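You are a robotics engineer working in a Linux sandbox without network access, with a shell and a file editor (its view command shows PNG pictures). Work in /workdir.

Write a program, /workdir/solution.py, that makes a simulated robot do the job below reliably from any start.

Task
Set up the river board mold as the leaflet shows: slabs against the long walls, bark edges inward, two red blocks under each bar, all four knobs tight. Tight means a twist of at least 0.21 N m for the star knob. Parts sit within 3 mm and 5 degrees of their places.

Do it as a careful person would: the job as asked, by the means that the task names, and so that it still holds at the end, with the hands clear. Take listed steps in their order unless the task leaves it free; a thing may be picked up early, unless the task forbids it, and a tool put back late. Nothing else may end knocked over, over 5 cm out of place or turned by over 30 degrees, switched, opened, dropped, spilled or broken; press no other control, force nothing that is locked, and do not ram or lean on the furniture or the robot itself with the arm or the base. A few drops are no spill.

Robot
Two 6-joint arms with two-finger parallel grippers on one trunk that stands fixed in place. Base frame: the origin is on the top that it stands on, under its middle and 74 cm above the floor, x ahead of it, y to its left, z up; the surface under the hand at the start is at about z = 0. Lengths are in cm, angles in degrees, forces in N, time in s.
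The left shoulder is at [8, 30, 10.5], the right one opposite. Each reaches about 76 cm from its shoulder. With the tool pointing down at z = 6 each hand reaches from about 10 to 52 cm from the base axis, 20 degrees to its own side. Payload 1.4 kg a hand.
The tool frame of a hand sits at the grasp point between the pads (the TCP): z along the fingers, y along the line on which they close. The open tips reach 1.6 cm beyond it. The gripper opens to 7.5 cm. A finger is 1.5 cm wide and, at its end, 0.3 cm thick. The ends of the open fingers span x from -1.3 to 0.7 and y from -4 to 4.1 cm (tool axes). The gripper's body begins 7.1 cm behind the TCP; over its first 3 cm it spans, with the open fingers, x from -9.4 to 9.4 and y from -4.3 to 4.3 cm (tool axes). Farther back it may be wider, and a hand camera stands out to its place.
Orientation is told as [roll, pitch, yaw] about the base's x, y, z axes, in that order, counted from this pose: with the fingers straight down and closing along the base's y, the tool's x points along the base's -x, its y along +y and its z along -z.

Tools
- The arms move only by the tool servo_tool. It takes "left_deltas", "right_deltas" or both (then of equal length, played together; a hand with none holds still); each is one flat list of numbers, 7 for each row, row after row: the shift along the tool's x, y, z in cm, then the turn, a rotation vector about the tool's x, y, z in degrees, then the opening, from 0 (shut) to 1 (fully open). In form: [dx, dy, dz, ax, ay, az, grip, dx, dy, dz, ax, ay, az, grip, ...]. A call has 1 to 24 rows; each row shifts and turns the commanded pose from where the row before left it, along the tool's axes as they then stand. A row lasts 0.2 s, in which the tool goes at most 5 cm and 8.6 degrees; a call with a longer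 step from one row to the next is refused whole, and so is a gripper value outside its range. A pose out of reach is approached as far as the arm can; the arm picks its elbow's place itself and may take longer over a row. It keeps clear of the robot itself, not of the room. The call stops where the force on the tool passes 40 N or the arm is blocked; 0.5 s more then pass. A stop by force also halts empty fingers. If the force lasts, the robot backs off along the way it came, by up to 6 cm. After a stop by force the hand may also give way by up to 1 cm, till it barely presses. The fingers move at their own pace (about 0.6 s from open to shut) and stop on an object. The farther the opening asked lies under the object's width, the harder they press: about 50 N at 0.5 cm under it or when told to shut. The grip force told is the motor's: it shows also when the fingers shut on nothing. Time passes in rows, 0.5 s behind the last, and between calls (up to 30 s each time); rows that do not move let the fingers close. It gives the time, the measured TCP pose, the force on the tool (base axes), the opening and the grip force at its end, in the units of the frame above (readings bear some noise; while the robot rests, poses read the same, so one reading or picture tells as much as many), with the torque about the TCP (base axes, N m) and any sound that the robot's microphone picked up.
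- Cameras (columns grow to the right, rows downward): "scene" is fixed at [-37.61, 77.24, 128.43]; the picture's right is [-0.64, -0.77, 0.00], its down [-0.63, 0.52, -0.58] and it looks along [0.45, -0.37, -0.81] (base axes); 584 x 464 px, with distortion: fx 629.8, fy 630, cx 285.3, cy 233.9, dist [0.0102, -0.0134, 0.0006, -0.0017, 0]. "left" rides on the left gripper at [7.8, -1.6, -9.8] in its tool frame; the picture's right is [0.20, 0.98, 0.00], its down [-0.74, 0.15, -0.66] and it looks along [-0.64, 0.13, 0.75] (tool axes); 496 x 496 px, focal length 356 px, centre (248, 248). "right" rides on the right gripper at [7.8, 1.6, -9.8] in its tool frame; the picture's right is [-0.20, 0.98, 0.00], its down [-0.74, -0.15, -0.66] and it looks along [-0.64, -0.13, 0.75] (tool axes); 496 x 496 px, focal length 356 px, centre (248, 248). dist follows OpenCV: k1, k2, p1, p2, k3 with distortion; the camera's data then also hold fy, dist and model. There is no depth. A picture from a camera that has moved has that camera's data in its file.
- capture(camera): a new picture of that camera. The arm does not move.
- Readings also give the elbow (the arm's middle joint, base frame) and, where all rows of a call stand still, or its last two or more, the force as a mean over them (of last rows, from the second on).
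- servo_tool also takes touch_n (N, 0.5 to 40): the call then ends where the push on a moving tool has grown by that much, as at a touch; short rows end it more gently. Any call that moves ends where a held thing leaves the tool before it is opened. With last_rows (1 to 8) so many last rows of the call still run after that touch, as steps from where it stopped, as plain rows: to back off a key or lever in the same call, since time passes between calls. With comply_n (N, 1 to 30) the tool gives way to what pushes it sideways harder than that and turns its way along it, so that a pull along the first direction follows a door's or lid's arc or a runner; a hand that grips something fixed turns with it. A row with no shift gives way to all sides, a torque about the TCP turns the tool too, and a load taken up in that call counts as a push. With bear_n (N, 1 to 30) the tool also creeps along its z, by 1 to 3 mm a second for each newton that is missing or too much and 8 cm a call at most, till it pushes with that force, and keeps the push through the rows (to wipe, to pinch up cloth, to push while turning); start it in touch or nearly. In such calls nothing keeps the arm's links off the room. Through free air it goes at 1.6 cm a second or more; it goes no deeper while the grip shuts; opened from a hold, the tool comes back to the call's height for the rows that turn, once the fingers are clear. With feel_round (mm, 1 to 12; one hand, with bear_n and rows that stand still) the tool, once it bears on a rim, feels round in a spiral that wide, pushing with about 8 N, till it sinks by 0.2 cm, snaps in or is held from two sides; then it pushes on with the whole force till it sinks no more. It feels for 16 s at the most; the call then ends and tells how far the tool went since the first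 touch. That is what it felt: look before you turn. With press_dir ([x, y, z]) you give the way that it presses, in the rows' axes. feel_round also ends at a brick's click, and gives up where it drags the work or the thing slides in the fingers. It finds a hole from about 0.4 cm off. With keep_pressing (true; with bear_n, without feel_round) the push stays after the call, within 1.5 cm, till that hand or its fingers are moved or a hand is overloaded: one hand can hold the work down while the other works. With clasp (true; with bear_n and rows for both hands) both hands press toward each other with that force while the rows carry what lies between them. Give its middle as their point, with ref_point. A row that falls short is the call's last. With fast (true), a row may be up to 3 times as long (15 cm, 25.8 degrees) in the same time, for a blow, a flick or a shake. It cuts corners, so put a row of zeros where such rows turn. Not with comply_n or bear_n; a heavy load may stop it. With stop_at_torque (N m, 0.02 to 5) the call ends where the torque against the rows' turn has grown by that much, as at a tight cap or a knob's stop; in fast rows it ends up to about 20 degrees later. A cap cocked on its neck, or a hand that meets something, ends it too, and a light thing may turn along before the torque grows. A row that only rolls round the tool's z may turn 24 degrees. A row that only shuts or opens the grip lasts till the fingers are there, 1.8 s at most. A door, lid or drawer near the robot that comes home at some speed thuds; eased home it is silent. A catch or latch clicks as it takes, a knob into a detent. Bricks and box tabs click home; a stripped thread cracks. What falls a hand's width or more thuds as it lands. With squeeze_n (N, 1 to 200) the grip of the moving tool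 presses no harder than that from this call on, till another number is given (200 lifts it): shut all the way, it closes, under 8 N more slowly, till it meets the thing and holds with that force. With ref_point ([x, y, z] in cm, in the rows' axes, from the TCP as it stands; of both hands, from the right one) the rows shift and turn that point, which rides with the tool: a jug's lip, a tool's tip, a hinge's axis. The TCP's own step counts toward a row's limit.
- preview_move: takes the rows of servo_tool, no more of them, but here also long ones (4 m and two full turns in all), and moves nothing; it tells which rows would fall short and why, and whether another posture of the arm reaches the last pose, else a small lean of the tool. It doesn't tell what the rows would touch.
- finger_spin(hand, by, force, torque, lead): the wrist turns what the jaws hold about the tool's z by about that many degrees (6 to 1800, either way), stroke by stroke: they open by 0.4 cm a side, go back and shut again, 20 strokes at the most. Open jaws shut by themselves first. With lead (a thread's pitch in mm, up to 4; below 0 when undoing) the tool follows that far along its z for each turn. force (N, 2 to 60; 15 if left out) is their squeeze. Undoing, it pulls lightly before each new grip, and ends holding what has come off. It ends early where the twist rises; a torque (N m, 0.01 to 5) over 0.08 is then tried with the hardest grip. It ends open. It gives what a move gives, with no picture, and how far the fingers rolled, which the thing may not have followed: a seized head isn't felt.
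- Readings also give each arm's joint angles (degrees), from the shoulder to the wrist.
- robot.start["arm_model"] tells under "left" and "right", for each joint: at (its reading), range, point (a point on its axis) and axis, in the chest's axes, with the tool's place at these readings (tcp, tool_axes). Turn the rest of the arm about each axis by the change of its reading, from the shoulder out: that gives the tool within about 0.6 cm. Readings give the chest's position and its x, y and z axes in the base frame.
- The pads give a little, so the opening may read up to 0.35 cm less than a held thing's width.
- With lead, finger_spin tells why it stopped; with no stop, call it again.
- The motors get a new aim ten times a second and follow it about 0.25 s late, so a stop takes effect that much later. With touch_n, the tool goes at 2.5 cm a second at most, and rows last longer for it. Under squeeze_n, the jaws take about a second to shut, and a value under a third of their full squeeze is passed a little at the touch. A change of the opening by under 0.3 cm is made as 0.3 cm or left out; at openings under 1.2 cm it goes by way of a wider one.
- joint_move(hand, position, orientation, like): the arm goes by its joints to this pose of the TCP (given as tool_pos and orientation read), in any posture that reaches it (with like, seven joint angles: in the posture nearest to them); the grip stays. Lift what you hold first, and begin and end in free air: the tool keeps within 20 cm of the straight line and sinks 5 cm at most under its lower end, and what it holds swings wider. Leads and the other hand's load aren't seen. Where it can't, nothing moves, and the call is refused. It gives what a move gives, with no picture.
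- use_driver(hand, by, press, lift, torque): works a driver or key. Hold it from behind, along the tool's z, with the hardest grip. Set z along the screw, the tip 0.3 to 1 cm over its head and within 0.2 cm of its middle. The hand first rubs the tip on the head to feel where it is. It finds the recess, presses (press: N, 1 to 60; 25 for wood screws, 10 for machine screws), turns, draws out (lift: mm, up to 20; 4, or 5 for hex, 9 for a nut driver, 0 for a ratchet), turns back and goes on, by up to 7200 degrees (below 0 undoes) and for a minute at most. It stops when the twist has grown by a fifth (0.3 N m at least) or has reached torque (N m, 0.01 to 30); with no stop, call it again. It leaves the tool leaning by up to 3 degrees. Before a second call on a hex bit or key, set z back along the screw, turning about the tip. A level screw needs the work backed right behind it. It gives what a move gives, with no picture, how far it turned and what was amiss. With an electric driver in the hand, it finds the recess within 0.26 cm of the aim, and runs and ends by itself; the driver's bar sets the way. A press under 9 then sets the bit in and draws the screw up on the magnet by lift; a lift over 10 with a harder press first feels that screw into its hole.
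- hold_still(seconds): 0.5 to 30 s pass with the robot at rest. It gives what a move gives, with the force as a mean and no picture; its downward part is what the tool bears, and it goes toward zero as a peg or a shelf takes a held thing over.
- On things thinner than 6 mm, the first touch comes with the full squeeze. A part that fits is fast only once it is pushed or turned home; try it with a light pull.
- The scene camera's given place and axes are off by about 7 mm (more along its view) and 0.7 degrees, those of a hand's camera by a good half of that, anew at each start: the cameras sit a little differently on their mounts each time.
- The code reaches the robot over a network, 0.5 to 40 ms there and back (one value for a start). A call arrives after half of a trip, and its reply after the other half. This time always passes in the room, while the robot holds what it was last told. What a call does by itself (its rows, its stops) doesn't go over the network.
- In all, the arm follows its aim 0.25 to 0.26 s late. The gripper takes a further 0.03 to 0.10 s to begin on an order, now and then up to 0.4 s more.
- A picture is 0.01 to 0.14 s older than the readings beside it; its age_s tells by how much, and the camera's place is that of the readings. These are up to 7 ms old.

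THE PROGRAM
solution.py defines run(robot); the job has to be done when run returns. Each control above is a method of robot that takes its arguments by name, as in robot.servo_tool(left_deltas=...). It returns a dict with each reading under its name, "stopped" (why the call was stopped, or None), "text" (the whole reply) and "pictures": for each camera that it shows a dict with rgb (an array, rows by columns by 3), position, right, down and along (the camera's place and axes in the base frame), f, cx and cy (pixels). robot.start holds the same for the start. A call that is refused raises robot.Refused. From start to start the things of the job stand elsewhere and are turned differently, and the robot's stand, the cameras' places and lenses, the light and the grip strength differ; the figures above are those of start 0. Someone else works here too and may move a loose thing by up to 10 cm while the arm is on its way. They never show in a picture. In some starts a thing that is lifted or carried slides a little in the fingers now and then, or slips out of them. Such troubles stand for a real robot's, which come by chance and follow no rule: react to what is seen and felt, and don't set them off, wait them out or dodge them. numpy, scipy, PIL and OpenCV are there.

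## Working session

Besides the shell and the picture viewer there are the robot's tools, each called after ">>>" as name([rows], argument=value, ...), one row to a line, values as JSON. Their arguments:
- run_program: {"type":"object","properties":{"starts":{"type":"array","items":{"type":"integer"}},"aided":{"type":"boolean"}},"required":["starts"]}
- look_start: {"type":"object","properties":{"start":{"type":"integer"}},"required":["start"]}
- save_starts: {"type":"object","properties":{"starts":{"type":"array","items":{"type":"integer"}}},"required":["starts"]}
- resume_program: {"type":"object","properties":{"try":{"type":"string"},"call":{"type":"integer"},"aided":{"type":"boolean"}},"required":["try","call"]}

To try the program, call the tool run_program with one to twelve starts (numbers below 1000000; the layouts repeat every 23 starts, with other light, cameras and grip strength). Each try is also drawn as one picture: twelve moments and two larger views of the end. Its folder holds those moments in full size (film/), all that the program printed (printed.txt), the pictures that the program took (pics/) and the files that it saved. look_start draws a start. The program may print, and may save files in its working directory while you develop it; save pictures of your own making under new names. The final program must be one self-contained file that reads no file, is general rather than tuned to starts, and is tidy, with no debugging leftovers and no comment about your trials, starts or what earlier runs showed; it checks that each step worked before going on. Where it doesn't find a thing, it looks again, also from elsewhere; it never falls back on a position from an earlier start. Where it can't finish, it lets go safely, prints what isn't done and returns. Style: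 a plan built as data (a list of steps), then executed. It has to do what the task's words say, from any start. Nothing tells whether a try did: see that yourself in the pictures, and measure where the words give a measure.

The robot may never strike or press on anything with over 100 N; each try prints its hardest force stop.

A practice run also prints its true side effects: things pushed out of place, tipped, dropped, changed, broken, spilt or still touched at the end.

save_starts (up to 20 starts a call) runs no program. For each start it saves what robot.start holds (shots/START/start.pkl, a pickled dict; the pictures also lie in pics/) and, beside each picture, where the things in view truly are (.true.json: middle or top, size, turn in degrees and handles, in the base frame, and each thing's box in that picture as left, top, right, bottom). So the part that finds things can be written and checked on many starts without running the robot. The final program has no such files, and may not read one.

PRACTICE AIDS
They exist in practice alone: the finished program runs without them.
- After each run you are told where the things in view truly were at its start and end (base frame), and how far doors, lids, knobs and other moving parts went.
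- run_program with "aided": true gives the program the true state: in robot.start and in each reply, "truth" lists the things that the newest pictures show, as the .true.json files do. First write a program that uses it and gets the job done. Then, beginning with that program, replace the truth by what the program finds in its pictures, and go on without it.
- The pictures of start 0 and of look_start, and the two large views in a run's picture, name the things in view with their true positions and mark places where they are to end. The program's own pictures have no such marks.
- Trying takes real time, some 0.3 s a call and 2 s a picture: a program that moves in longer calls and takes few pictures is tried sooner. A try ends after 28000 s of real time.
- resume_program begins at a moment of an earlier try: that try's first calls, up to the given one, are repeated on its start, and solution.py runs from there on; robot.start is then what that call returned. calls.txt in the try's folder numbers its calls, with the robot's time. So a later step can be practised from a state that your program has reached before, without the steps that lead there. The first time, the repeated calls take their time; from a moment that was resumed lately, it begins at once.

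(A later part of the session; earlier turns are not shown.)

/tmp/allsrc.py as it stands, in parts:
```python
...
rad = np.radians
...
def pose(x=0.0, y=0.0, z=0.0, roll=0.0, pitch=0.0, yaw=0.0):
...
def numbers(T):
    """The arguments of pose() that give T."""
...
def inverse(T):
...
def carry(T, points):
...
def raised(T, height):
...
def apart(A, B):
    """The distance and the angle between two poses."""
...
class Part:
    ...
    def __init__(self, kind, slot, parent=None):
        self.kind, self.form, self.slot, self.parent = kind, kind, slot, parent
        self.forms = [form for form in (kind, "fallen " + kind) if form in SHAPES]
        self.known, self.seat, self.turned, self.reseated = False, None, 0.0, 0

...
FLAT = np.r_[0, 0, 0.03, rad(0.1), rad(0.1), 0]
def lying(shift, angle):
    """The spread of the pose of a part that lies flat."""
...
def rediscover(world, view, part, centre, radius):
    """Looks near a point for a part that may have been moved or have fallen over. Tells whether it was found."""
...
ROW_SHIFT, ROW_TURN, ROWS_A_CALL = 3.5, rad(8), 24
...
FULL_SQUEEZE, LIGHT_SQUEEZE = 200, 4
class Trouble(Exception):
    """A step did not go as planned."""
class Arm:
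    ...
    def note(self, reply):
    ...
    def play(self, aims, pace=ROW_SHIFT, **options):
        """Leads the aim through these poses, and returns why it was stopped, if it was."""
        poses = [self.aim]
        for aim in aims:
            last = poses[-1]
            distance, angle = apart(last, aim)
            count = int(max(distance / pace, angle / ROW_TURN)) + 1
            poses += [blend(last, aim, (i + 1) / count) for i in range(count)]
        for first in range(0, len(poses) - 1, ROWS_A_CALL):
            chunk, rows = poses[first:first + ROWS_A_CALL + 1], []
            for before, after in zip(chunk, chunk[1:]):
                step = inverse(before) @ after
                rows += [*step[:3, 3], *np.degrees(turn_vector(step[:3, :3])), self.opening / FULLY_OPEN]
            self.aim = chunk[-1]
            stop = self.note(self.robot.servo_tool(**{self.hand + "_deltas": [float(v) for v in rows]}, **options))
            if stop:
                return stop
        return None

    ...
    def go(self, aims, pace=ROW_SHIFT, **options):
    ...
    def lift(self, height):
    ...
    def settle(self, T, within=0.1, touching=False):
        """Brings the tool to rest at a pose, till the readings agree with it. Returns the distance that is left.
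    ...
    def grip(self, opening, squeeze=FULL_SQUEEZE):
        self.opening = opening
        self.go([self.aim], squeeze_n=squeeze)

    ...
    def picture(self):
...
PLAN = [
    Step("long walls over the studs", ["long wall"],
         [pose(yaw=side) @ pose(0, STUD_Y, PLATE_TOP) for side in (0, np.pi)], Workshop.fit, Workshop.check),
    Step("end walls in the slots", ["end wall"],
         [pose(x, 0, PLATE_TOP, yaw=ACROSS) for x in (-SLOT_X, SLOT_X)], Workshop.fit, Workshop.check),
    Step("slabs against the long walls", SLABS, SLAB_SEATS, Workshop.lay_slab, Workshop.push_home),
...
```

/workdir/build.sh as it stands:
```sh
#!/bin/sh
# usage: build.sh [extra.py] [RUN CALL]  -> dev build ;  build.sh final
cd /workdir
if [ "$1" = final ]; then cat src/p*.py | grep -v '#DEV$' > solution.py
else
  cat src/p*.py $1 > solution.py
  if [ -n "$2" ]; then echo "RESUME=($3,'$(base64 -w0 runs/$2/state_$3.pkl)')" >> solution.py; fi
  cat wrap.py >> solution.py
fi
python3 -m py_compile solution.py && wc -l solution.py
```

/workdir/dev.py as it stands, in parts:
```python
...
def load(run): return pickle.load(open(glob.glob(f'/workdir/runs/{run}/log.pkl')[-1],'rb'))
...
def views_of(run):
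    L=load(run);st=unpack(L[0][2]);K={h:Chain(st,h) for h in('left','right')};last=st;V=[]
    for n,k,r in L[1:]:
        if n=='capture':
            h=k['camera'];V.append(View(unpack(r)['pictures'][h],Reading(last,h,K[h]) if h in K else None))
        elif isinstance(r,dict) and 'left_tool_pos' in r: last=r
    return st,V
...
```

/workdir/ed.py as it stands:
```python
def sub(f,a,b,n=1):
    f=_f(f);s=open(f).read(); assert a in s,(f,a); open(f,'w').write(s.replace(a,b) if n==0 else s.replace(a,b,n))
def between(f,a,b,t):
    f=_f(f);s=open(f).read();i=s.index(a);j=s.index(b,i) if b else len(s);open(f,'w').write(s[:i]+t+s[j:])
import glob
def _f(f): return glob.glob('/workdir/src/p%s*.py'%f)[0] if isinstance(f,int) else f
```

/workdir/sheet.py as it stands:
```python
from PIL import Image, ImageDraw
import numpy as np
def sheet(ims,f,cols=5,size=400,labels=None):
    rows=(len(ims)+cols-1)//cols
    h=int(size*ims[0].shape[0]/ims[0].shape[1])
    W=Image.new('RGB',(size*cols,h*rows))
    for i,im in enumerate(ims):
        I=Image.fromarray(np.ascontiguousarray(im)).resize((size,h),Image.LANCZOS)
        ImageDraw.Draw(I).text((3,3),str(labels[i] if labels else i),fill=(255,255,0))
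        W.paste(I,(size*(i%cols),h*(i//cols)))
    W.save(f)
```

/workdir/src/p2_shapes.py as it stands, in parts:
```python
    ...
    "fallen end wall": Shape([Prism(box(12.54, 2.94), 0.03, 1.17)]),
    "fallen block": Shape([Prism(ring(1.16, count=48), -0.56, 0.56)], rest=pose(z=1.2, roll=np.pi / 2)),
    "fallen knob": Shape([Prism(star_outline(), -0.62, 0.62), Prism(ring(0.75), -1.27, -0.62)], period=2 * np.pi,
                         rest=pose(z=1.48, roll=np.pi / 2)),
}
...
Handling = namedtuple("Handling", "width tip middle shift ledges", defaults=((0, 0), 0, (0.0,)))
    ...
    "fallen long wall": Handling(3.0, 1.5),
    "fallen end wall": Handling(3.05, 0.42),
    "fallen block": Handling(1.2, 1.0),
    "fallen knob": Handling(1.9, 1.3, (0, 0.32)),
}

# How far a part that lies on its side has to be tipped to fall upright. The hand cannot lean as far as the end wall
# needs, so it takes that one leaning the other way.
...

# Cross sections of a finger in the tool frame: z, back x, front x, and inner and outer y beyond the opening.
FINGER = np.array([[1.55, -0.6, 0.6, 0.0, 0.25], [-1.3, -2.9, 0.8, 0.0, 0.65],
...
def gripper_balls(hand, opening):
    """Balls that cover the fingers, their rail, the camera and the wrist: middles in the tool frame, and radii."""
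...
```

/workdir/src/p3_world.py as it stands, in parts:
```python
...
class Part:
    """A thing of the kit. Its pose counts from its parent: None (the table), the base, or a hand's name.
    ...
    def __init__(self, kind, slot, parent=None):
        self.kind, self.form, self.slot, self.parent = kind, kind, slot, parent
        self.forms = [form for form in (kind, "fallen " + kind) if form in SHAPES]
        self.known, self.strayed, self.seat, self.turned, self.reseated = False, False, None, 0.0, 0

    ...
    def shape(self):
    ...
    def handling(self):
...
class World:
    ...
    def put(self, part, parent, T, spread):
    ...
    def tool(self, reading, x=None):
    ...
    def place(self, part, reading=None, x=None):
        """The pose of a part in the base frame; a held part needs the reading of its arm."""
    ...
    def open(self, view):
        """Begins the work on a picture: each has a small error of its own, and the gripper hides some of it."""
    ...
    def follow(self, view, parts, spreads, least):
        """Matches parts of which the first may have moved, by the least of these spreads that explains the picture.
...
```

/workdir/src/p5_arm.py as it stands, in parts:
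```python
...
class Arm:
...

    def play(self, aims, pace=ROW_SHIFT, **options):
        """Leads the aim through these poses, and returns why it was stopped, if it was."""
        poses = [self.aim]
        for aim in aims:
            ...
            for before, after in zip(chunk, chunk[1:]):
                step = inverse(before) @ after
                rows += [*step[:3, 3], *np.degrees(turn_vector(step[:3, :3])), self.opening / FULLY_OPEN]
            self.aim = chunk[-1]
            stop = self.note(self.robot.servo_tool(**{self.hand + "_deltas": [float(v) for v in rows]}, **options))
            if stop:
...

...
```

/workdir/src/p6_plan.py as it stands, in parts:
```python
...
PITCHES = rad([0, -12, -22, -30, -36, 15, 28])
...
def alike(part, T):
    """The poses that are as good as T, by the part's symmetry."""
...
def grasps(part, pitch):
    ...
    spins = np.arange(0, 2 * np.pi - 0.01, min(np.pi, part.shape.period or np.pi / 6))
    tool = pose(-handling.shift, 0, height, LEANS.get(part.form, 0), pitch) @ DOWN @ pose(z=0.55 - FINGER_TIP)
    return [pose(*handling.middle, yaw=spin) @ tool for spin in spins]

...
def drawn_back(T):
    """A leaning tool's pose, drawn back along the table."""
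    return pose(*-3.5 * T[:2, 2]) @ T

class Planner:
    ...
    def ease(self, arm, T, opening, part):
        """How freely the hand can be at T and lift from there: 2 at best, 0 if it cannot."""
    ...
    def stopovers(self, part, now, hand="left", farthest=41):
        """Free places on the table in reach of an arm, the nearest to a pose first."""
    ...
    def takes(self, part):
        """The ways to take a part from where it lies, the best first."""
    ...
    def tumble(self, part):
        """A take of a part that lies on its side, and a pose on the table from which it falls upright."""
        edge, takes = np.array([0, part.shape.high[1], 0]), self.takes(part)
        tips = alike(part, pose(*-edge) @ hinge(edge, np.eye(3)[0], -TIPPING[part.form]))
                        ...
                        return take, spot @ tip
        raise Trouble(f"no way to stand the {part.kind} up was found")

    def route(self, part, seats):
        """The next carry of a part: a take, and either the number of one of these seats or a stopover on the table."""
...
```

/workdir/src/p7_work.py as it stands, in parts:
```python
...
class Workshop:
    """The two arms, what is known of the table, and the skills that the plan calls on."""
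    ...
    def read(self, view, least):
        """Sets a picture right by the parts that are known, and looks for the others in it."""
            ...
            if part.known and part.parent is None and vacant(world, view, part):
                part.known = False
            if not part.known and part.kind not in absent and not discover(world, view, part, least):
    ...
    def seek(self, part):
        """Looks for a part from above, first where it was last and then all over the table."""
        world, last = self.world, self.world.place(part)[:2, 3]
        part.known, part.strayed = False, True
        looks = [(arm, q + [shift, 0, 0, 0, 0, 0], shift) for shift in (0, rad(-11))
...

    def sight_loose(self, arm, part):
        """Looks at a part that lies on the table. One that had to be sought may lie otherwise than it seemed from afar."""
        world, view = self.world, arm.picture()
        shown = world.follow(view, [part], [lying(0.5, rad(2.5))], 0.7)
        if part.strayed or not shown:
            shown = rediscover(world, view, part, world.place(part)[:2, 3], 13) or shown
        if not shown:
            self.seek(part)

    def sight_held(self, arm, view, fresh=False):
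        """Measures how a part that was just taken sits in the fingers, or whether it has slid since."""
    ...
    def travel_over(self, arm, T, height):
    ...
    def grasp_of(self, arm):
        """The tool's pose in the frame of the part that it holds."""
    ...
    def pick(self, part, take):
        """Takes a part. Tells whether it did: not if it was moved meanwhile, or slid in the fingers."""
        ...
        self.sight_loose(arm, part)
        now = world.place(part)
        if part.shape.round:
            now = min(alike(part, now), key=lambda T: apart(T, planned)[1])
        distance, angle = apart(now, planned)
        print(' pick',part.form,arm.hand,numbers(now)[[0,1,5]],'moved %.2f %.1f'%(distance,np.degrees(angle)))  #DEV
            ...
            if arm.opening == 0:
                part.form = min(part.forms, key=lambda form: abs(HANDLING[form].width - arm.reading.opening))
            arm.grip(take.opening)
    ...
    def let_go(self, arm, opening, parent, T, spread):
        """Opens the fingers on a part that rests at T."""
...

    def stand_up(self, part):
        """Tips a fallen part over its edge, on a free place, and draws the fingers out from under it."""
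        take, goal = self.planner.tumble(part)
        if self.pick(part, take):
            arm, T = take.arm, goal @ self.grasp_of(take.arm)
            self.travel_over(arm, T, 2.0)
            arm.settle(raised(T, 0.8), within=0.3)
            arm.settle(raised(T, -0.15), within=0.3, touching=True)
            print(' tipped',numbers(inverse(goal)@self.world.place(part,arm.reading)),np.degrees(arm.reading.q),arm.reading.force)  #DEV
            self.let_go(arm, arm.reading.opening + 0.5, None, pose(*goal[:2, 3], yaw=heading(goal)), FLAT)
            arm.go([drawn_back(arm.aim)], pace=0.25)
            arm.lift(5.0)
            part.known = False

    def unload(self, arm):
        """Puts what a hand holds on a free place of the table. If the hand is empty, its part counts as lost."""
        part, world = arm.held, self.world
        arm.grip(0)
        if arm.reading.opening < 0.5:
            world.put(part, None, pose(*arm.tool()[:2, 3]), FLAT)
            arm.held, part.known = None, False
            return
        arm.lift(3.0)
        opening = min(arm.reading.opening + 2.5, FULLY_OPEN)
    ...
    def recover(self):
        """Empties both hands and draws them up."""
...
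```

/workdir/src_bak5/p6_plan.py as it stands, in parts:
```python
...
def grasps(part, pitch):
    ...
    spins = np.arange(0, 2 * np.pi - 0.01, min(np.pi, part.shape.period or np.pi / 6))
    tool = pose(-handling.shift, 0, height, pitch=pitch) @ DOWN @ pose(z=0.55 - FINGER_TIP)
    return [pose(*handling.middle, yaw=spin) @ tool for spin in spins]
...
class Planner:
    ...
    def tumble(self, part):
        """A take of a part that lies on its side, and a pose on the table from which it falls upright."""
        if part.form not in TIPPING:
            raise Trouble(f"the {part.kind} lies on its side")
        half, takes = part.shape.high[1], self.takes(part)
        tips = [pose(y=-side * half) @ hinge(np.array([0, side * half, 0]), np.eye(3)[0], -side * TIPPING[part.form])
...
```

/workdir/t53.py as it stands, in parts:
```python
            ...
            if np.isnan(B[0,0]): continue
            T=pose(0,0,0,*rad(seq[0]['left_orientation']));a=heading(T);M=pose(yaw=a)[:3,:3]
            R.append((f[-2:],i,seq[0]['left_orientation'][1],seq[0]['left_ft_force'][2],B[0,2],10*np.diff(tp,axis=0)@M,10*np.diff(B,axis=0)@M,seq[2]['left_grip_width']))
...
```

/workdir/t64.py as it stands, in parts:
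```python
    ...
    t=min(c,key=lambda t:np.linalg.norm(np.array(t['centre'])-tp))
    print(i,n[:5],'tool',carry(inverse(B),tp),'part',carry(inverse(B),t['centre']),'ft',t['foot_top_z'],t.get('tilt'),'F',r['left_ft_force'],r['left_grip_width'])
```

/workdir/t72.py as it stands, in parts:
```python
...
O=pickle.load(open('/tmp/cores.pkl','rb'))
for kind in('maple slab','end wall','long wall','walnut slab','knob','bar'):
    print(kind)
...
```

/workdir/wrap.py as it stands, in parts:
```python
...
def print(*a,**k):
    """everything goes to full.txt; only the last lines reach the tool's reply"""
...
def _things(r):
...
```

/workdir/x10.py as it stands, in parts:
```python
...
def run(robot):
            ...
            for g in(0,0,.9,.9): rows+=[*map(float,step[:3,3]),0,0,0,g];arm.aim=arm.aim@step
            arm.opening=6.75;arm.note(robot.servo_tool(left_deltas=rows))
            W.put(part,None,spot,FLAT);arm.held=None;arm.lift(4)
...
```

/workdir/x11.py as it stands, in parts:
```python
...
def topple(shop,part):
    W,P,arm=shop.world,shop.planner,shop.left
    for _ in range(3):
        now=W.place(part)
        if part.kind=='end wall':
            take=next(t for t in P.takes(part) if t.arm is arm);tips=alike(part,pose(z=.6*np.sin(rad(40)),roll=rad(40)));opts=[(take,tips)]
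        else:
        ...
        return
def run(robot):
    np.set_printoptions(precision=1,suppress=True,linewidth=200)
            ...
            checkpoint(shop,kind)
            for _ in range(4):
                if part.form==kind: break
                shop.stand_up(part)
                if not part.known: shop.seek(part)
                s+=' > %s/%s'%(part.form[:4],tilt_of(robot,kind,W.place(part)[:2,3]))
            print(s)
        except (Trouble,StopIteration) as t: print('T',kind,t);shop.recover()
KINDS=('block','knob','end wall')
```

```bash
cd /workdir && cat > t76.py <<'E'
from dev import *
run,kind=sys.argv[1:3];L=load(run)
for i,(n,k,r) in enumerate(L):
    if n=='servo_tool' and k.get('squeeze_n')==4 and k['left_deltas'][-1]==0 and i>int(sys.argv[3]):
        for j in range(i-1,i+4):
            r=L[j][2];T=r.get('truth') or [];T=T['things'] if isinstance(T,dict) else T
            c=sorted([t for t in T if kind in t['name']],key=lambda t:np.linalg.norm(np.subtract(t['centre'],r['left_tool_pos'])))[:1]
            print(j,r['left_tool_pos'],r['left_orientation'],r['left_grip_width'],[(t['centre'],t.get('tilt'),t['yaw']) for t in c])
        print();n0=globals().get('n0',0)+1
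        if n0>=int(sys.argv[4]): break
E
python3 t76.py 037_start1 'end wall' 192 2; python3 t76.py 037_start3 'end wall' 219 1; python3 t76.py 037_start1 'knob' 120 1;  python3 t76.py 037_start3 'block' 78 1; python3 t76.py 037_start1 'block' 76 1; sed -n '/checkpoint 156/,/^kno/p' runs/037_start3/full.txt | grep -E "follow|choose" | head -12; sed -n '/checkpoint 77/,/^blo/p' runs/037_start3/full.txt | grep -E "follow|choose" | head -12
```

```text
212 [7.61, 62.47, 2.49] [-62.9, 0.6, 96.6] 2.96 [([8.9, 63.0, 1.7], 13, 7.0)]
213 [7.6, 62.47, 2.51] [-63.0, 0.7, 96.6] 3.03 [([8.9, 63.0, 1.7], 13, 7.0)]
214 [7.66, 62.51, 2.64] [-63.3, 0.8, 96.9] 3.32 [([10.0, 63.2, 0.6], 90, -172.0)]
215 [5.5, 62.04, 2.69] [-64.0, 1.8, 96.5] 3.32 [([10.0, 63.2, 0.6], 90, -172.0)]
216 [4.32, 61.94, 5.25] [-61.4, 0.5, 95.4] 3.35 [([10.0, 63.2, 0.6], 90, -172.0)]

240 [7.77, 62.66, 2.51] [-62.4, 0.4, 97.3] 2.98 [([8.9, 63.1, 1.7], 14, 8.0)]
241 [7.78, 62.65, 2.53] [-62.5, 0.4, 97.3] 3.04 [([8.9, 63.1, 1.7], 14, 8.0)]
242 [7.83, 62.72, 2.62] [-62.6, 0.3, 97.5] 3.33 [([10.1, 63.2, 0.6], 90, -172.0)]
243 [5.57, 62.27, 2.71] [-62.5, 0.4, 96.8] 3.33 [([10.1, 63.2, 0.6], 90, -172.0)]
244 [4.73, 62.22, 5.68] [-60.3, -0.5, 95.9] 3.37 [([10.1, 63.2, 0.6], 90, -172.0)]

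237 [7.67, 63.08, 2.45] [-61.8, -4.7, 97.8] 2.96 [([9.9, 63.0, 1.7], 14, -4.0)]
238 [7.68, 63.09, 2.46] [-61.9, -4.7, 97.9] 3.03 [([10.0, 63.0, 1.7], 14, -4.0)]
239 [7.72, 63.09, 2.59] [-62.4, -4.6, 98.1] 3.4 [([11.1, 62.9, 0.6], 90, 177.0)]
240 [5.65, 62.52, 2.62] [-63.3, -3.7, 97.9] 3.4 [([11.1, 62.9, 0.6], 90, 177.0)]
241 [4.83, 62.47, 5.57] [-60.9, -4.4, 96.8] 3.43 [([11.1, 62.9, 0.6], 90, 177.0)]

137 [19.7, 69.09, 3.0] [37.9, -9.4, 83.5] 1.85 [([19.2, 69.4, 1.3], 55, 104.0)]
138 [19.69, 69.1, 3.01] [37.8, -9.4, 83.6] 1.89 [([19.1, 69.4, 1.3], 55, 104.0)]
139 [19.55, 69.03, 2.86] [37.8, -8.9, 83.8] 2.4 [([19.2, 69.3, 1.2], 45, 106.0)]
140 [21.12, 68.35, 2.96] [38.2, -8.5, 83.8] 2.4 [([19.9, 69.1, 1.2], 42, 109.0)]
141 [21.62, 68.92, 6.7] [35.2, -13.8, 84.3] 2.4 [([19.8, 69.2, 1.2], 45, 110.0)]

118 [15.68, 2.77, 2.33] [-42.2, -1.5, -30.1] 1.11 [([15.6, 2.9, 1.2], 131, -12.0)]
119 [15.71, 2.78, 2.32] [-42.3, -1.4, -30.0] 1.18 [([15.5, 2.9, 1.2], 132, -12.0)]
120 [15.65, 2.84, 2.16] [-42.3, -1.2, -30.3] 1.47 [([15.6, 2.9, 1.2], 141, -9.0)]
121 [16.56, 4.45, 2.26] [-43.2, -1.1, -30.4] 1.48 [([16.2, 4.1, 1.1], 147, -8.0)]
122 [16.37, 4.95, 6.6] [-42.6, 0.0, -30.5] 1.47 [([16.1, 2.9, 1.2], 94, -23.0)]

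90 [16.98, -4.03, 2.45] [-43.9, -0.8, 1.6] 1.09 [([16.8, -4.8, 1.3], 134, 167.0)]
91 [16.96, -4.04, 2.41] [-43.9, -0.8, 1.5] 1.17 [([16.8, -4.8, 1.2], 134, 167.0)]
92 [16.88, -4.07, 2.4] [-44.1, -0.9, 1.4] 1.56 [([16.8, -4.7, 1.2], 139, 166.0)]
93 [17.14, -1.87, 2.26] [-44.1, -1.0, 1.6] 1.58 [([17.0, -3.1, 1.0], 158, 165.0)]
94 [16.75, -1.3, 6.51] [-43.0, -0.1, 1.4] 1.56 [([16.9, -3.2, 0.6], 180, 167.0)]

   follow knob 0.67 0.5
    choose knob 0.44
    choose knob 0.46
    choose fallen knob 0.95
    choose fallen knob 0.63
    choose fallen knob 0.43
    choose fallen knob 0.28
    choose fallen knob 0.26
    choose fallen knob 0.24
   follow knob 0.64 0.5
    choose knob 0.17
    choose knob 0.24
   follow block 0.61 0.5
    choose fallen block 0.56
    choose fallen block 0.92
   follow block 0.65 0.5
    choose fallen block 0.57
    choose fallen block 0.93
   follow block 0.71 0.5
    choose fallen block 0.87
   follow block 0.67 0.5
    choose fallen block 0.79
   follow block None 0.075
   follow block None 0.3
```

```bash
cd /workdir && python3 - <<'E'
from ed import *
sub(2,'''rest=pose(z=1.2, roll=np.pi / 2)),''','''rest=pose(z=1.2, pitch=np.pi / 2)),''')
sub(2,'''rest=pose(z=1.48, roll=np.pi / 2)),''','''rest=pose(z=1.48, pitch=np.pi / 2) @ pose(yaw=np.pi / 6)),''')
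sub(2,'''    "fallen block": Handling(1.2, 1.0),
    "fallen knob": Handling(1.9, 1.3, (0, 0.32)),''','''    "fallen block": Handling(2.4, 0.6),
    "fallen knob": Handling(3.15, 0.8),''')
between(2,'# How far a part that lies on its side','# Cross sections','''# How a part that lies on its side has to be tipped to fall upright, and how far the fingers then open.
# The hand cannot lean as far as the end wall needs, so it takes that one leaning the other way.
TIPPING = {"fallen long wall": (pose(roll=rad(62)), 3.5), "fallen end wall": (pose(roll=rad(78)), 3.7),
           "fallen block": (pose(pitch=rad(36)), 5.0), "fallen knob": (pose(pitch=rad(-37)), 5.8)}
LEANS, MOST_LEAN = {"fallen end wall": rad(12)}, rad(70)

''')
between(6,'        edge, takes = np.array([0, part.shape.high[1], 0])','        raise Trouble(f"no way to stand','''        (tip, opening), takes = TIPPING[part.form], self.takes(part)
        tips = alike(part, raised(tip, -carry(tip, part.shape.points)[:, 2].min()))
        for wanted, arm in itertools.product((1.7, 0.6), self.arms.values()):
            pairs = [(take, tip) for take in takes for tip in tips
                     if take.arm is arm and carry(tip @ take.grasp, gripper_balls(arm.hand, opening)[0][:56])[:, 2].min() > 1.0][:3]
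            for spot in self.stopovers(part, self.world.place(part), arm.hand, 61) if pairs else ():
                for take, tip in pairs:
                    T = spot @ tip @ take.grasp
                    if all(self.ease(arm, at, opening, part) > wanted for at in (T, drawn_back(T))):
                        return take, spot @ tip
''')
sub(3,"self.known, self.strayed, self.seat, self.turned, self.reseated = False, False, None, 0.0, 0","self.known, self.seat, self.turned, self.reseated = False, None, 0.0, 0")
sub(7,"part.known, part.strayed = False, True","part.known = False")
between(7,'    def sight_loose','    def sight_held','''    def sight_loose(self, arm, part):
        """Looks at a part that lies on the table."""
        world, view = self.world, arm.picture()
        if not (world.follow(view, [part], [lying(0.5, rad(2.5))], 0.7 if part.form == part.kind else 0.55)
                or rediscover(world, view, part, world.place(part)[:2, 3], 13)):
            self.seek(part)

''')
sub(7,'''        now = world.place(part)
        if part.shape.round:
            now = min(alike(part, now), key=lambda T: apart(T, planned)[1])
''','''        now = min(alike(part, world.place(part)), key=lambda T: apart(T, planned)[1])
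''')
E
cat > t77.py <<'E'
from dev import *
# height of the gripper's balls over the table for tipped takes
for form,(tip,o) in TIPPING.items():
    p=Part(form[7:],0);p.form=form
    tips=alike(p,raised(tip,-carry(tip,p.shape.points)[:,2].min()))
    print(form,p.shape.low,p.shape.high,p.shape.height)
    for pitch in PITCHES[[0,1,2,5,6]]:
        out=[]
        for g in grasps(p,pitch):
            for t in tips:
                b,r=gripper_balls('left',o);z=carry(t@g,b)[:,2]-r
                out.append('%.1f/%.1f/%.1f'%(z[:56].min(),z[56:63].min(),z[63:].min()))
        print('  ',round(np.degrees(pitch)),out)
E
python3 t77.py
```

```text
fallen long wall [-13.5  -1.5] [13.5  1.5] 2.6
   0 ['1.5/3.9/0.3', '1.5/4.3/0.3', '1.5/4.3/0.3', '1.5/3.9/0.3']
   -12 ['1.4/3.0/0.3', '1.4/4.7/0.3', '1.4/4.7/0.3', '1.4/3.0/0.3']
   -22 ['1.1/2.1/0.3', '1.1/4.8/0.3', '1.1/4.8/0.3', '1.1/2.1/0.3']
   15 ['0.3/3.7/0.3', '0.3/3.7/0.3', '0.3/3.7/0.3', '0.3/3.7/0.3']
   28 ['-0.9/2.8/-0.1', '-0.9/2.8/-0.1', '-0.9/2.8/-0.1', '-0.9/2.8/-0.1']
fallen end wall [-6.27 -1.47] [6.27 1.47] 1.17
   0 ['-3.8/-2.3/-2.5', '0.1/2.9/-0.5', '0.1/2.9/-0.5', '-3.8/-2.3/-2.5']
   -12 ['-3.8/-2.7/-2.6', '0.1/3.1/-0.5', '0.1/3.1/-0.5', '-3.8/-2.7/-2.6']
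   -22 ['-3.9/-3.0/-2.7', '-0.0/3.1/-0.5', '-0.0/3.1/-0.5', '-3.9/-3.0/-2.7']
   15 ['-4.3/-2.3/-3.0', '-0.4/2.6/-0.5', '-0.4/2.6/-0.5', '-4.3/-2.3/-3.0']
   28 ['-4.8/-2.9/-3.5', '-0.9/2.2/-0.5', '-0.9/2.2/-0.5', '-4.8/-2.9/-3.5']
fallen block [-0.56 -1.16] [0.56 1.16] 2.36
   0 ['2.1/4.7/0.4', '6.9/3.2/0.4', '6.9/3.2/0.4', '2.1/4.7/0.4']
   -12 ['4.7/6.9/0.6', '5.7/0.4/0.5', '5.7/0.4/0.5', '4.7/6.9/0.6']
   -22 ['6.7/8.4/0.7', '4.5/-2.0/0.6', '4.5/-2.0/0.6', '6.7/8.4/0.7']
   15 ['-1.0/1.9/-1.3', '8.2/6.6/0.6', '8.2/6.6/0.6', '-1.0/1.9/-1.3']
   28 ['-3.6/-0.9/-3.8', '8.9/9.1/0.8', '8.9/9.1/0.8', '-3.6/-0.9/-3.8']
fallen knob [-0.62 -1.69] [0.62 1.69] 2.9670635723937
   0 ['7.1/3.2/0.6', '2.1/4.8/0.6']
   -12 ['5.8/0.4/0.7', '4.7/7.0/0.8']
   -22 ['4.6/-2.0/0.8', '6.7/8.4/0.9']
   15 ['8.4/6.6/0.8', '-1.0/1.9/-1.2']
   28 ['9.1/9.2/1.0', '-3.6/-0.9/-3.7']
```

```bash
cd /workdir && python3 - <<'E'
from ed import *
sub(2,'LEANS, MOST_LEAN = {"fallen end wall": rad(12)}, rad(70)','LEANS = {"fallen end wall": rad(12)}')
between(6,'        for wanted, arm in itertools.product((1.7, 0.6)','            for spot in self.stopovers(part, self.world.place(part), arm.hand, 61)','''        for wanted, arm in itertools.product((1.7, 0.6), self.arms.values()):
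            points, radii = gripper_balls(arm.hand, opening)
            pairs = [(take, tip) for take in takes for tip in tips
                     if take.arm is arm and np.all((carry(tip @ take.grasp, points)[:, 2] > radii)[radii > 0])][:3]
''')
between(5,'    def play(','        poses = [self.aim]','''    def play(self, aims, pace=ROW_SHIFT, opening=None, **options):
        """Leads the aim through these poses, and returns why it was stopped, if it was.

        The fingers go to the opening, if one is given, once the hand is under way.
        """
''')
sub(5,'''                step = inverse(before) @ after
''','''                step = inverse(before) @ after
                self.opening = opening if opening and before is poses[2] else self.opening
''')
between(7,'    def stand_up(','    def unload(','''    def stand_up(self, part):
        """Tips a fallen part over its edge, on a free place, and lets go of it while the hand draws back."""
        take, goal = self.planner.tumble(part)
        if self.pick(part, take):
            arm, T = take.arm, goal @ self.grasp_of(take.arm)
            self.travel_over(arm, T, 2.0)
            arm.settle(raised(T, 0.8), within=0.3)
            arm.settle(raised(T, -0.1), within=0.3, touching=True)
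            print(' tipped',numbers(inverse(goal)@self.world.place(part,arm.reading)),np.degrees(arm.reading.q),arm.reading.force)  #DEV
            arm.go([drawn_back(arm.aim)], pace=0.7, opening=TIPPING[part.form][1])
            self.lose(arm)
            arm.lift(5.0)

    def lose(self, arm):
        """Notes that the part has left the hand and lies somewhere below it."""
        self.world.put(arm.held, None, pose(*arm.tool()[:2, 3]), FLAT)
        arm.held.known, arm.held = False, None

''')
sub(7,'''            world.put(part, None, pose(*arm.tool()[:2, 3]), FLAT)
            arm.held, part.known = None, False
            return
''','''            return self.lose(arm)
''')
sub(6,"    return pose(*-3.5 * T[:2, 2]) @ T","    return pose(*-4.5 * T[:2, 2]) @ T")
s=open('x11.py').read()
s=s.replace("for _ in range(4):\n                if part.form==kind","for _ in range(3):\n                if part.form==kind")
open('x11.py','w').write(s)
E
./build.sh x11.py
```

```text
1942 solution.py
```

>>> run_program(starts=[1,3], aided=true)

```text
start 1: the program ran to its end; ended at 391 s after 229 calls; force stops 0; side effects: none; picture: runs/038_start1/film.png
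truly, at the start (base frame, cm): mold base middle [31.7, 29.6, 3.8], turned -86.0 degrees; long white wall middle [31.4, 50.7, 1.5], turned -1.0 degrees; yellow end wall middle [32.6, 72.9, 1.5], turned -81.0 degrees; clamp bar middle [35.3, 61.8, 0.5], turned -86.0 degrees; long white wall middle [37.7, 56.3, 1.5], turned 5.0 degrees; yellow end wall middle [39.5, 66.8, 1.5], turned -82.0 degrees; clamp bar middle [37.7, -3.7, 0.5], turned -88.0 degrees; dark walnut slab middle [31.9, 9.4, 0.9], turned -180.0 degrees; pale maple slab middle [35.0, 2.6, 0.9], turned 180.0 degrees; red block middle [20.9, -6.3, 0.6], turned 102.0 degrees; red block middle [28.5, -14.6, 0.6], turned -113.0 degrees; red block middle [49.5, 3.7, 0.6], turned 85.0 degrees; red block middle [43.2, -15.1, 0.6], turned -48.0 degrees; star knob middle [23.0, 72.8, 1.0], turned -83.0 degrees; star knob middle [40.4, 80.3, 1.0], turned 66.0 degrees; star knob middle [11.8, -17.8, 1.0], turned -79.0 degrees
truly, at the end (base frame, cm): mold base middle [31.7, 29.6, 3.8], turned -86.0 degrees; long white wall middle [31.4, 50.7, 1.5], turned -1.0 degrees; yellow end wall middle [32.6, 72.9, 1.5], turned -81.0 degrees; clamp bar middle [35.3, 61.8, 0.5], turned -86.0 degrees; long white wall middle [37.7, 56.3, 1.5], turned 5.0 degrees; yellow end wall middle [12.7, 62.3, 0.6], turned -176.0 degrees; clamp bar middle [37.7, -3.7, 0.5], turned -88.0 degrees; dark walnut slab middle [31.9, 9.4, 0.9], turned -180.0 degrees; pale maple slab middle [35.0, 2.6, 0.9], turned 180.0 degrees; red block middle [15.0, -6.7, 0.6], turned 53.0 degrees; red block middle [28.5, -14.6, 0.6], turned -113.0 degrees; red block middle [49.5, 3.7, 0.6], turned 85.0 degrees; red block middle [43.2, -15.1, 0.6],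 turned -48.0 degrees; star knob middle [19.6, 65.7, 1.0], turned 116.0 degrees; star knob middle [40.4, 80.3, 1.0], turned 66.0 degrees; star knob middle [11.8, -17.8, 1.0], turned -79.0 degrees
survey 17 [-0.5 -0.1  0.1 -0.1 -1.2 -0.3] | blo fall/94 > bloc/180 | kno fall/90 > knob/0 | end fall/90 > fall/90 > fall/90 > fall/90 | calls 230 pics 48 real 471 robot 439

start 3: the program ran to its end; ended at 404 s after 216 calls; force stops 0; side effects: none; picture: runs/038_start3/film.png
truly, at the start (base frame, cm): mold base middle [29.0, 34.6, 3.8], turned -175.0 degrees; long white wall middle [33.6, 50.4, 1.5], turned 2.0 degrees; yellow end wall middle [16.6, 65.8, 1.5], turned 84.0 degrees; long white wall middle [30.3, 56.4, 1.5], turned 1.0 degrees; yellow end wall middle [36.9, 69.3, 1.5], turned -99.0 degrees; clamp bar middle [38.4, -2.7, 0.5], turned -88.0 degrees; dark walnut slab middle [42.7, 11.3, 0.9], turned -1.0 degrees; pale maple slab middle [38.5, 3.1, 0.9], turned -177.0 degrees; red block middle [18.5, -6.9, 0.6], turned 156.0 degrees; red block middle [15.0, 0.2, 0.6], turned 121.0 degrees; red block middle [38.2, -13.4, 0.6], turned -56.0 degrees; red block middle [44.7, -15.0, 0.6], turned -164.0 degrees; star knob middle [8.2, 74.3, 1.0], turned 150.0 degrees; star knob middle [21.2, 74.4, 1.0], turned 62.0 degrees; star knob middle [6.4, -8.8, 1.0], turned 159.0 degrees; star knob middle [29.8, -15.0, 1.0], turned -156.0 degrees
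truly, at the end (base frame, cm): mold base middle [29.0, 34.6, 3.8], turned -175.0 degrees; long white wall middle [33.6, 50.4, 1.5], turned 2.0 degrees; yellow end wall middle [15.2, 70.0, 0.6], turned -156.0 degrees; clamp bar middle [39.3, 63.1, 0.5], turned -96.0 degrees; long white wall middle [30.3, 56.4, 1.5], turned 1.0 degrees; yellow end wall middle [36.9, 69.3, 1.5], turned -99.0 degrees; clamp bar middle [38.4, -2.7, 0.5], turned -88.0 degrees; dark walnut slab middle [42.7, 11.3, 0.9], turned -1.0 degrees; pale maple slab middle [38.5, 3.1, 0.9], turned -177.0 degrees; red block middle [18.5, -6.9, 0.6], turned 156.0 degrees; red block middle [16.4, 4.4, 0.6], turned 0.0 degrees; red block middle [38.2, -13.4, 0.6], turned -56.0 degrees; red block middle [44.7, -15.0, 0.6], turned -164.0 degrees; star knob middle [8.7, 60.2, 1.4], turned -124.0 degrees; star knob middle [21.2, 74.4, 1.0], turned 62.0 degrees; star knob middle [1.4, -12.7, 1.0], turned 158.0 degrees
survey 17 [-0.7  0.1  0.2  1.6 -1.4 -1. ] | blo fall/94 > bloc/180 | MISSED fallen knob 2.77 | kno fall/90 > knob/90 | end fall/90 > fall/90 > fall/90 > fall/90 | calls 217 pics 48 real 469 robot 439
```

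```bash
cd /workdir && cat > t76.py <<'E'
from dev import *
run,kind=sys.argv[1:3];L=load(run);n0=0
for i,(n,k,r) in enumerate(L):
    if n=='servo_tool' and 'left_deltas' in k and k['left_deltas'][6]==0 and k['left_deltas'][-1]>0 and i>int(sys.argv[3]):
        for j in range(i-1,i+2):
            r=L[j][2];T=r.get('truth') or [];T=T['things'] if isinstance(T,dict) else T
            c=sorted([t for t in T if kind in t['name']],key=lambda t:np.linalg.norm(np.subtract(t['centre'],r['left_tool_pos'])))[:1]
            print(j,r['left_tool_pos'],r['left_orientation'],r['left_grip_width'],r['left_ft_force'],[(t['centre'],t.get('tilt'),t['yaw']) for t in c])
        print();n0+=1
        if n0>=int(sys.argv[4]): break
E
grep checkpoint runs/038_*/full.txt; python3 t76.py 038_start1 'end wall' 140 2; python3 t76.py 038_start3 'end wall' 140 2;  sed -n '/checkpoint.*knob/,/^kno/p' runs/038_start3/full.txt | grep -vE "settle" | head -30
```

```text
runs/038_start1/full.txt: == checkpoint 74 block t=138
runs/038_start1/full.txt: == checkpoint 117 knob t=224
runs/038_start1/full.txt: == checkpoint 156 end wall t=281
runs/038_start3/full.txt: == checkpoint 78 block t=144
runs/038_start3/full.txt: == checkpoint 127 knob t=254
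runs/038_start3/full.txt: == checkpoint 157 end wall t=303
175 [10.69, 62.14, 2.28] [-66.4, -3.2, 106.4] 2.94 [-1.1, 1.8, 3.3] [([12.0, 62.7, 1.7], 12, 5.0)]
176 [7.75, 60.67, 2.65] [-67.7, -2.1, 106.5] 3.71 [6.4, -1.6, 3.8] [([12.7, 62.5, 0.6], 90, -177.0)]
177 [6.88, 60.2, 5.65] [-64.4, -2.6, 105.6] 3.74 [0.7, 0.4, -0.7] [([12.7, 62.5, 0.6], 90, -177.0)]

201 [10.66, 62.32, 2.35] [-66.7, -3.2, 104.1] 2.94 [-0.6, 2.3, 2.5] [([12.1, 62.7, 1.7], 12, 3.0)]
202 [7.51, 60.96, 2.75] [-67.2, -1.9, 104.7] 3.71 [5.1, -0.9, 2.7] [([12.3, 62.3, 0.6], 90, -177.0)]
203 [6.73, 61.05, 5.86] [-65.0, -2.5, 104.1] 3.74 [1.0, -0.4, -0.9] [([12.3, 62.3, 0.6], 90, -177.0)]

171 [12.84, 69.85, 2.73] [-64.7, -3.3, 116.0] 2.98 [0.2, -1.6, 1.8] [([14.9, 69.9, 1.7], 13, 25.0)]
172 [9.65, 67.96, 2.93] [-66.1, -2.9, 115.7] 3.66 [3.6, -0.4, 1.5] [([15.2, 69.9, 0.6], 90, -156.0)]
173 [9.59, 67.54, 6.82] [-65.0, -1.3, 115.9] 3.68 [1.2, 0.2, -1.9] [([15.2, 69.9, 0.6], 90, -156.0)]

191 [12.64, 69.79, 2.73] [-64.0, -3.2, 115.6] 2.95 [0.0, 1.2, 1.7] [([14.9, 69.9, 1.6], 13, 24.0)]
192 [9.72, 67.99, 2.93] [-66.0, -3.4, 115.3] 3.72 [2.6, 0.0, 1.8] [([15.2, 69.8, 0.6], 90, -156.0)]
193 [9.49, 67.63, 6.46] [-64.5, -1.4, 115.6] 3.74 [0.5, 0.9, -1.8] [([15.2, 69.8, 0.6], 90, -156.0)]

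 == checkpoint 127 knob t=254
    [pic 35]
   follow knob 0.58 0.5
 pick fallen knob left [ 7.5 60.1  2.5] moved 0.16 2.7
MISSED fallen knob 2.77
kno fall/90 > knob/90
```

```bash
cd /workdir && python3 - <<'E'
from ed import *
sub(2,'"fallen knob": Handling(3.15, 0.8)','"fallen knob": Handling(3.0, 0.8)')
sub(7,"part.form = min(part.forms, key=","part.form = min([form] + part.forms, key=")
s=open('x11.py').read()
s=s[:s.index('def run(robot)')]+'''
def attempt(shop,part,deg,mode,pace,press):
    TIPPING['fallen end wall']=(pose(roll=rad(deg)),3.7)
    take,goal=shop.planner.tumble(part)
    if not shop.pick(part,take): return 'nopick'
    arm,T=take.arm,goal@shop.grasp_of(take.arm)
    shop.travel_over(arm,T,2.0);arm.settle(raised(T,.8),within=.3);arm.settle(raised(T,-press),within=.3,touching=True)
    c=min((t for t in _things(shop.robot.log[-1][2]) if 'end wall' in t['name']),key=lambda t:np.linalg.norm(t['centre']-T[:3,3]))
    d=pose(*-pace*T[:2,2]/np.linalg.norm(T[:2,2]))
    if mode=='static':
        arm.grip(0,LIGHT_SQUEEZE);arm.grip(arm.reading.opening+.35,LIGHT_SQUEEZE);arm.go([drawn_back(arm.aim)],pace=pace)
    else:
        n=max(2,int(round(2.5/pace)));step=inverse(arm.aim)@d@arm.aim;rows=[]
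        for g in [0]*n+[.5]*n: rows+=[*map(float,step[:3,3]),0,0,0,g];arm.aim=arm.aim@step
        arm.opening=3.75;arm.note(shop.robot.servo_tool(left_deltas=rows))
    shop.lose(arm);arm.lift(5);shop.seek(part)
    return 't%s z%.1f %s'%(c.get('tilt'),c['centre'][2],part.form[:4])
def run(robot):
    np.set_printoptions(precision=1,suppress=True,linewidth=200)
    shop=Workshop(robot);W=shop.world;part=next(p for p in W.parts if p.form=='fallen end wall')
    for v in VARIANTS:
        try:
            for _ in range(2):
                if part.form==part.kind: topple(shop,part);shop.seek(part)
            print(*v,attempt(shop,part,*v))
        except (Trouble,StopIteration) as t: print('T',t);shop.recover()
VARIANTS=[(72,'static',.25,.2),(74,'static',.25,.2),(70,'static',.25,.2),(72,'mov',.7,.2),(78,'mov',.7,.1),(74,'mov',1.4,.1),(78,'mov',1.4,.1),(78,'mov',2.2,.1)]
'''
open('x12.py','w').write(s)
E
./build.sh x12.py 038_start1 156
```

```text
1952 solution.py
```

>>> resume_program(try="038_start1", call=156, aided=true)

```text
start 1: the program ran to its end; ended at 579 s after 193 calls; force stops 0; side effects: none; picture: runs/039_start1/film.png
truly, at the start (base frame, cm): mold base middle [31.7, 29.6, 3.8], turned -86.0 degrees; long white wall middle [31.4, 50.7, 1.5], turned -1.0 degrees; yellow end wall middle [32.6, 72.9, 1.5], turned -81.0 degrees; clamp bar middle [35.3, 61.8, 0.5], turned -86.0 degrees; long white wall middle [37.7, 56.3, 1.5], turned 5.0 degrees; yellow end wall middle [39.5, 66.8, 1.5], turned -82.0 degrees; clamp bar middle [37.7, -3.7, 0.5], turned -88.0 degrees; dark walnut slab middle [31.9, 9.4, 0.9], turned -180.0 degrees; pale maple slab middle [35.0, 2.6, 0.9], turned 180.0 degrees; red block middle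 [20.9, -6.3, 0.6], turned 102.0 degrees; red block middle [28.5, -14.6, 0.6], turned -113.0 degrees; red block middle [49.5, 3.7, 0.6], turned 85.0 degrees; red block middle [43.2, -15.1, 0.6], turned -48.0 degrees; star knob middle [23.0, 72.8, 1.0], turned -83.0 degrees; star knob middle [40.4, 80.3, 1.0], turned 66.0 degrees; star knob middle [11.8, -17.8, 1.0], turned -79.0 degrees
truly, at the end (base frame, cm): mold base middle [31.7, 29.6, 3.8], turned -86.0 degrees; long white wall middle [31.4, 50.7, 1.5], turned -1.0 degrees; yellow end wall middle [32.6, 72.9, 1.5], turned -81.0 degrees; clamp bar middle [35.3, 61.8, 0.5], turned -86.0 degrees; long white wall middle [37.7, 56.3, 1.5], turned 5.0 degrees; yellow end wall middle [11.3, 61.7, 0.6], turned -88.0 degrees; clamp bar middle [37.7, -3.7, 0.5], turned -88.0 degrees; dark walnut slab middle [31.9, 9.4, 0.9], turned -180.0 degrees; pale maple slab middle [35.0, 2.6, 0.9], turned 180.0 degrees; red block middle [15.0, -6.7, 0.6], turned 53.0 degrees; red block middle [28.5, -14.6, 0.6], turned -113.0 degrees; red block middle [49.5, 3.7, 0.6], turned 85.0 degrees; red block middle [43.2, -15.1, 0.6], turned -48.0 degrees; star knob middle [19.6, 65.7, 1.0], turned 116.0 degrees; star knob middle [40.4, 80.3, 1.0], turned 66.0 degrees; star knob middle [11.8, -17.8, 1.0], turned -79.0 degrees
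72 static 0.25 0.2 t17 z1.7 fall | 74 static 0.25 0.2 t17 z1.7 fall | 70 static 0.25 0.2 t20 z1.6 fall | 72 mov 0.7 0.2 t19 z1.6 fall | 78 mov 0.7 0.1 t13 z1.6 fall | 74 mov 1.4 0.1 t16 z1.6 fall | 78 mov 1.4 0.1 t13 z1.6 fall | 78 mov 2.2 0.1 t12 z1.6 fall | calls 194 pics 25 real 332 robot 315
```

```bash
cd /workdir && python3 - <<'E'
from ed import *
between(2,'# How a part that lies on its side','# Cross sections','''# How a part that lies on its side has to be tipped to fall upright, and how far the fingers then open.
TIPPING = {"fallen long wall": (pose(roll=rad(62)), 3.4), "fallen block": (pose(pitch=rad(36)), 5.0),
           "fallen knob": (pose(pitch=rad(-37)), 5.8)}

''')
sub(2,'"fallen end wall": Handling(3.05, 0.42)','"fallen end wall": Handling(3.0, 0.8)')
sub(6,"pose(-handling.shift, 0, height, LEANS.get(part.form, 0), pitch)","pose(-handling.shift, 0, height, pitch=pitch)")
sub(6,"        (tip, opening), takes = TIPPING","""        if part.form not in TIPPING:
            raise Trouble(f"the {part.kind} lies on its side")
        (tip, opening), takes = TIPPING""")
between(5,'    def play(','        poses = [self.aim]','''    def play(self, aims, pace=ROW_SHIFT, **options):
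        """Leads the aim through these poses, and returns why it was stopped, if it was."""
''')
sub(5,'''                self.opening = opening if opening and before is poses[2] else self.opening
''','')
sub(6,"    return pose(*-4.5 * T[:2, 2]) @ T","    return pose(*-3.5 * T[:2, 2]) @ T")
between(7,'    def stand_up(','    def unload(','''    def stand_up(self, part):
        """Tips a fallen part over its edge, on a free place, and draws the fingers away so that it falls upright."""
        take, goal = self.planner.tumble(part)
        if self.pick(part, take):
            arm, T = take.arm, goal @ self.grasp_of(take.arm)
            self.travel_over(arm, T, 2.0)
            arm.settle(raised(T, 0.8), within=0.3)
            arm.settle(raised(T, -0.15), within=0.3, touching=True)
            print(' tipped',numbers(inverse(goal)@self.world.place(part,arm.reading)),np.degrees(arm.reading.q),arm.reading.force)  #DEV
            self.let_go(arm, TIPPING[part.form][1], None, pose(*goal[:2, 3]), FLAT)
            part.known = False
            arm.go([drawn_back(arm.aim)], pace=0.25)
            arm.lift(5.0)

''')
sub(7,'''            return self.lose(arm)
''','''            world.put(part, None, pose(*arm.tool()[:2, 3]), FLAT)
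            arm.held, part.known = None, False
            return
''')
s=open('x11.py').read()
s=s.replace("KINDS=('block','knob','end wall')","KINDS=('knob','block','knob','long wall')")
s=s.replace("if part.kind=='end wall':\n            take=next(t for t in P.takes(part) if t.arm is arm);tips=alike(part,pose(z=.6*np.sin(rad(40)),roll=rad(40)))","if part.kind=='long wall':\n            take=next(t for t in P.takes(part) if t.arm is arm);tips=[pose(z=1.3*np.sin(rad(58)),roll=s*rad(58)) for s in(-1,1)]")
s=s.replace("'end wall'","'long wall'")
s=s.replace("            print(s)","""            if part.form==kind:
                t,i,stop=shop.planner.route(part,PLAN[{'knob':7,'block':3,'long wall':0}[kind]].seats)
                if shop.pick(part,t): s+=' taken';shop.unload(t.arm)
            print(s)""")
open('x11.py','w').write(s)
E
./build.sh x11.py
```

```text
1939 solution.py
```

>>> run_program(starts=[3,6], aided=true)

```text
start 3: the program ran to its end; ended at 842 s after 381 calls; force stops 0; side effects: none; picture: runs/040_start3/film.png
truly, at the start (base frame, cm): mold base middle [29.0, 34.6, 3.8], turned -175.0 degrees; long white wall middle [33.6, 50.4, 1.5], turned 2.0 degrees; yellow end wall middle [16.6, 65.8, 1.5], turned 84.0 degrees; long white wall middle [30.3, 56.4, 1.5], turned 1.0 degrees; yellow end wall middle [36.9, 69.3, 1.5], turned -99.0 degrees; clamp bar middle [38.4, -2.7, 0.5], turned -88.0 degrees; dark walnut slab middle [42.7, 11.3, 0.9], turned -1.0 degrees; pale maple slab middle [38.5, 3.1, 0.9], turned -177.0 degrees; red block middle [18.5, -6.9, 0.6], turned 156.0 degrees; red block middle [15.0, 0.2, 0.6], turned 121.0 degrees; red block middle [38.2, -13.4, 0.6], turned -56.0 degrees; red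 block middle [44.7, -15.0, 0.6], turned -164.0 degrees; star knob middle [8.2, 74.3, 1.0], turned 150.0 degrees; star knob middle [21.2, 74.4, 1.0], turned 62.0 degrees; star knob middle [6.4, -8.8, 1.0], turned 159.0 degrees; star knob middle [29.8, -15.0, 1.0], turned -156.0 degrees
truly, at the end (base frame, cm): mold base middle [29.0, 34.6, 3.8], turned -175.0 degrees; long white wall middle [33.6, 50.4, 1.5], turned 2.0 degrees; yellow end wall middle [16.6, 65.8, 1.5], turned 84.0 degrees; clamp bar middle [39.3, 63.1, 0.5], turned -96.0 degrees; long white wall middle [30.3, 56.4, 1.5], turned 1.0 degrees; yellow end wall middle [36.9, 69.3, 1.5], turned -99.0 degrees; clamp bar middle [38.4, -2.7, 0.5], turned -88.0 degrees; dark walnut slab middle [42.7, 11.3, 0.9], turned -1.0 degrees; pale maple slab middle [38.5, 3.1, 0.9], turned -177.0 degrees; red block middle [18.5, -6.9, 0.6], turned 156.0 degrees; red block middle [18.4, 3.3, 0.6], turned 24.0 degrees; red block middle [38.2, -13.4, 0.6], turned -56.0 degrees; red block middle [44.7, -15.0, 0.6], turned -164.0 degrees; star knob middle [9.9, 58.9, 1.0], turned -89.0 degrees; star knob middle [14.6, -13.5, 1.2], turned -61.0 degrees; star knob middle [29.8, -15.0, 1.0], turned -156.0 degrees
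survey 17 [-0.6  0.1  0.2  1.5 -1.3 -0.8] | T knob no way to stand the knob up was found | blo fall/94 > bloc/180 taken | kno fall/90 > fall/90 > knob/0 taken | long wall no topple | calls 382 pics 95 real 837 robot 783

start 6: the program ran to its end; ended at 647 s after 340 calls; force stops 0; side effects: none; picture: runs/040_start6/film.png
truly, at the start (base frame, cm): mold base middle [28.8, 30.8, 3.8], turned 179.0 degrees; long white wall middle [36.5, 51.0, 1.5], turned -1.0 degrees; yellow end wall middle [17.5, 64.9, 1.5], turned -67.0 degrees; clamp bar middle [36.9, 63.0, 0.5], turned 79.0 degrees; long white wall middle [35.0, 56.5, 1.5], turned 0.0 degrees; yellow end wall middle [43.5, 73.6, 1.5], turned -84.0 degrees; clamp bar middle [35.0, -5.4, 0.5], turned -90.0 degrees; dark walnut slab middle [31.5, 11.4, 0.9], turned 169.0 degrees; pale maple slab middle [38.6, 2.5, 0.9], turned 174.0 degrees; red block middle [10.4, -11.2, 0.6], turned 24.0 degrees; red block middle [33.0, -14.6, 0.6], turned -88.0 degrees; red block middle [23.6, -0.8, 0.6], turned -168.0 degrees; red block middle [52.5, -5.3, 0.6], turned -71.0 degrees; star knob middle [32.4, 69.4, 1.0], turned 162.0 degrees; star knob middle [20.4, -9.2, 1.0], turned -7.0 degrees; star knob middle [26.8, -15.6, 1.0], turned 123.0 degrees
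truly, at the end (base frame, cm): mold base middle [28.8, 30.8, 3.8], turned 179.0 degrees; long white wall middle [6.5, 71.1, 1.5], turned 57.0 degrees; yellow end wall middle [17.5, 64.9, 1.5], turned -67.0 degrees; clamp bar middle [36.9, 63.0, 0.5], turned 79.0 degrees; long white wall middle [35.0, 56.5, 1.5], turned 0.0 degrees; yellow end wall middle [43.5, 73.6, 1.5], turned -84.0 degrees; dark walnut slab middle [31.5, 11.4, 0.9], turned 169.0 degrees; pale maple slab middle [39.0, 2.5, 0.9], turned 175.0 degrees; red block middle [10.4, -11.2, 0.6], turned 24.0 degrees; red block middle [33.0, -14.6, 0.6], turned -88.0 degrees; red block middle [17.5, 3.1, 0.6], turned 66.0 degrees; red block middle [52.5, -5.3, 0.6], turned -71.0 degrees; star knob middle [27.3, 80.7, 1.0], turned 170.0 degrees; star knob middle [32.4, 69.4, 1.0], turned 162.0 degrees; star knob middle [26.8, -15.6, 1.0], turned 123.0 degrees; yellow paint jar middle [28.0, -32.0, 5.1], turned -112.0 degrees
survey 17 [-0.5  0.   0.3  1.   1.6 -1.2] | kno fall/90 > fall/90 > fall/90 > knob/0 taken | blo fall/94 > bloc/180 taken | kno fall/90 > knob/45 | lon fall/90 > long/0 taken | calls 341 pics 65 real 677 robot 628
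```

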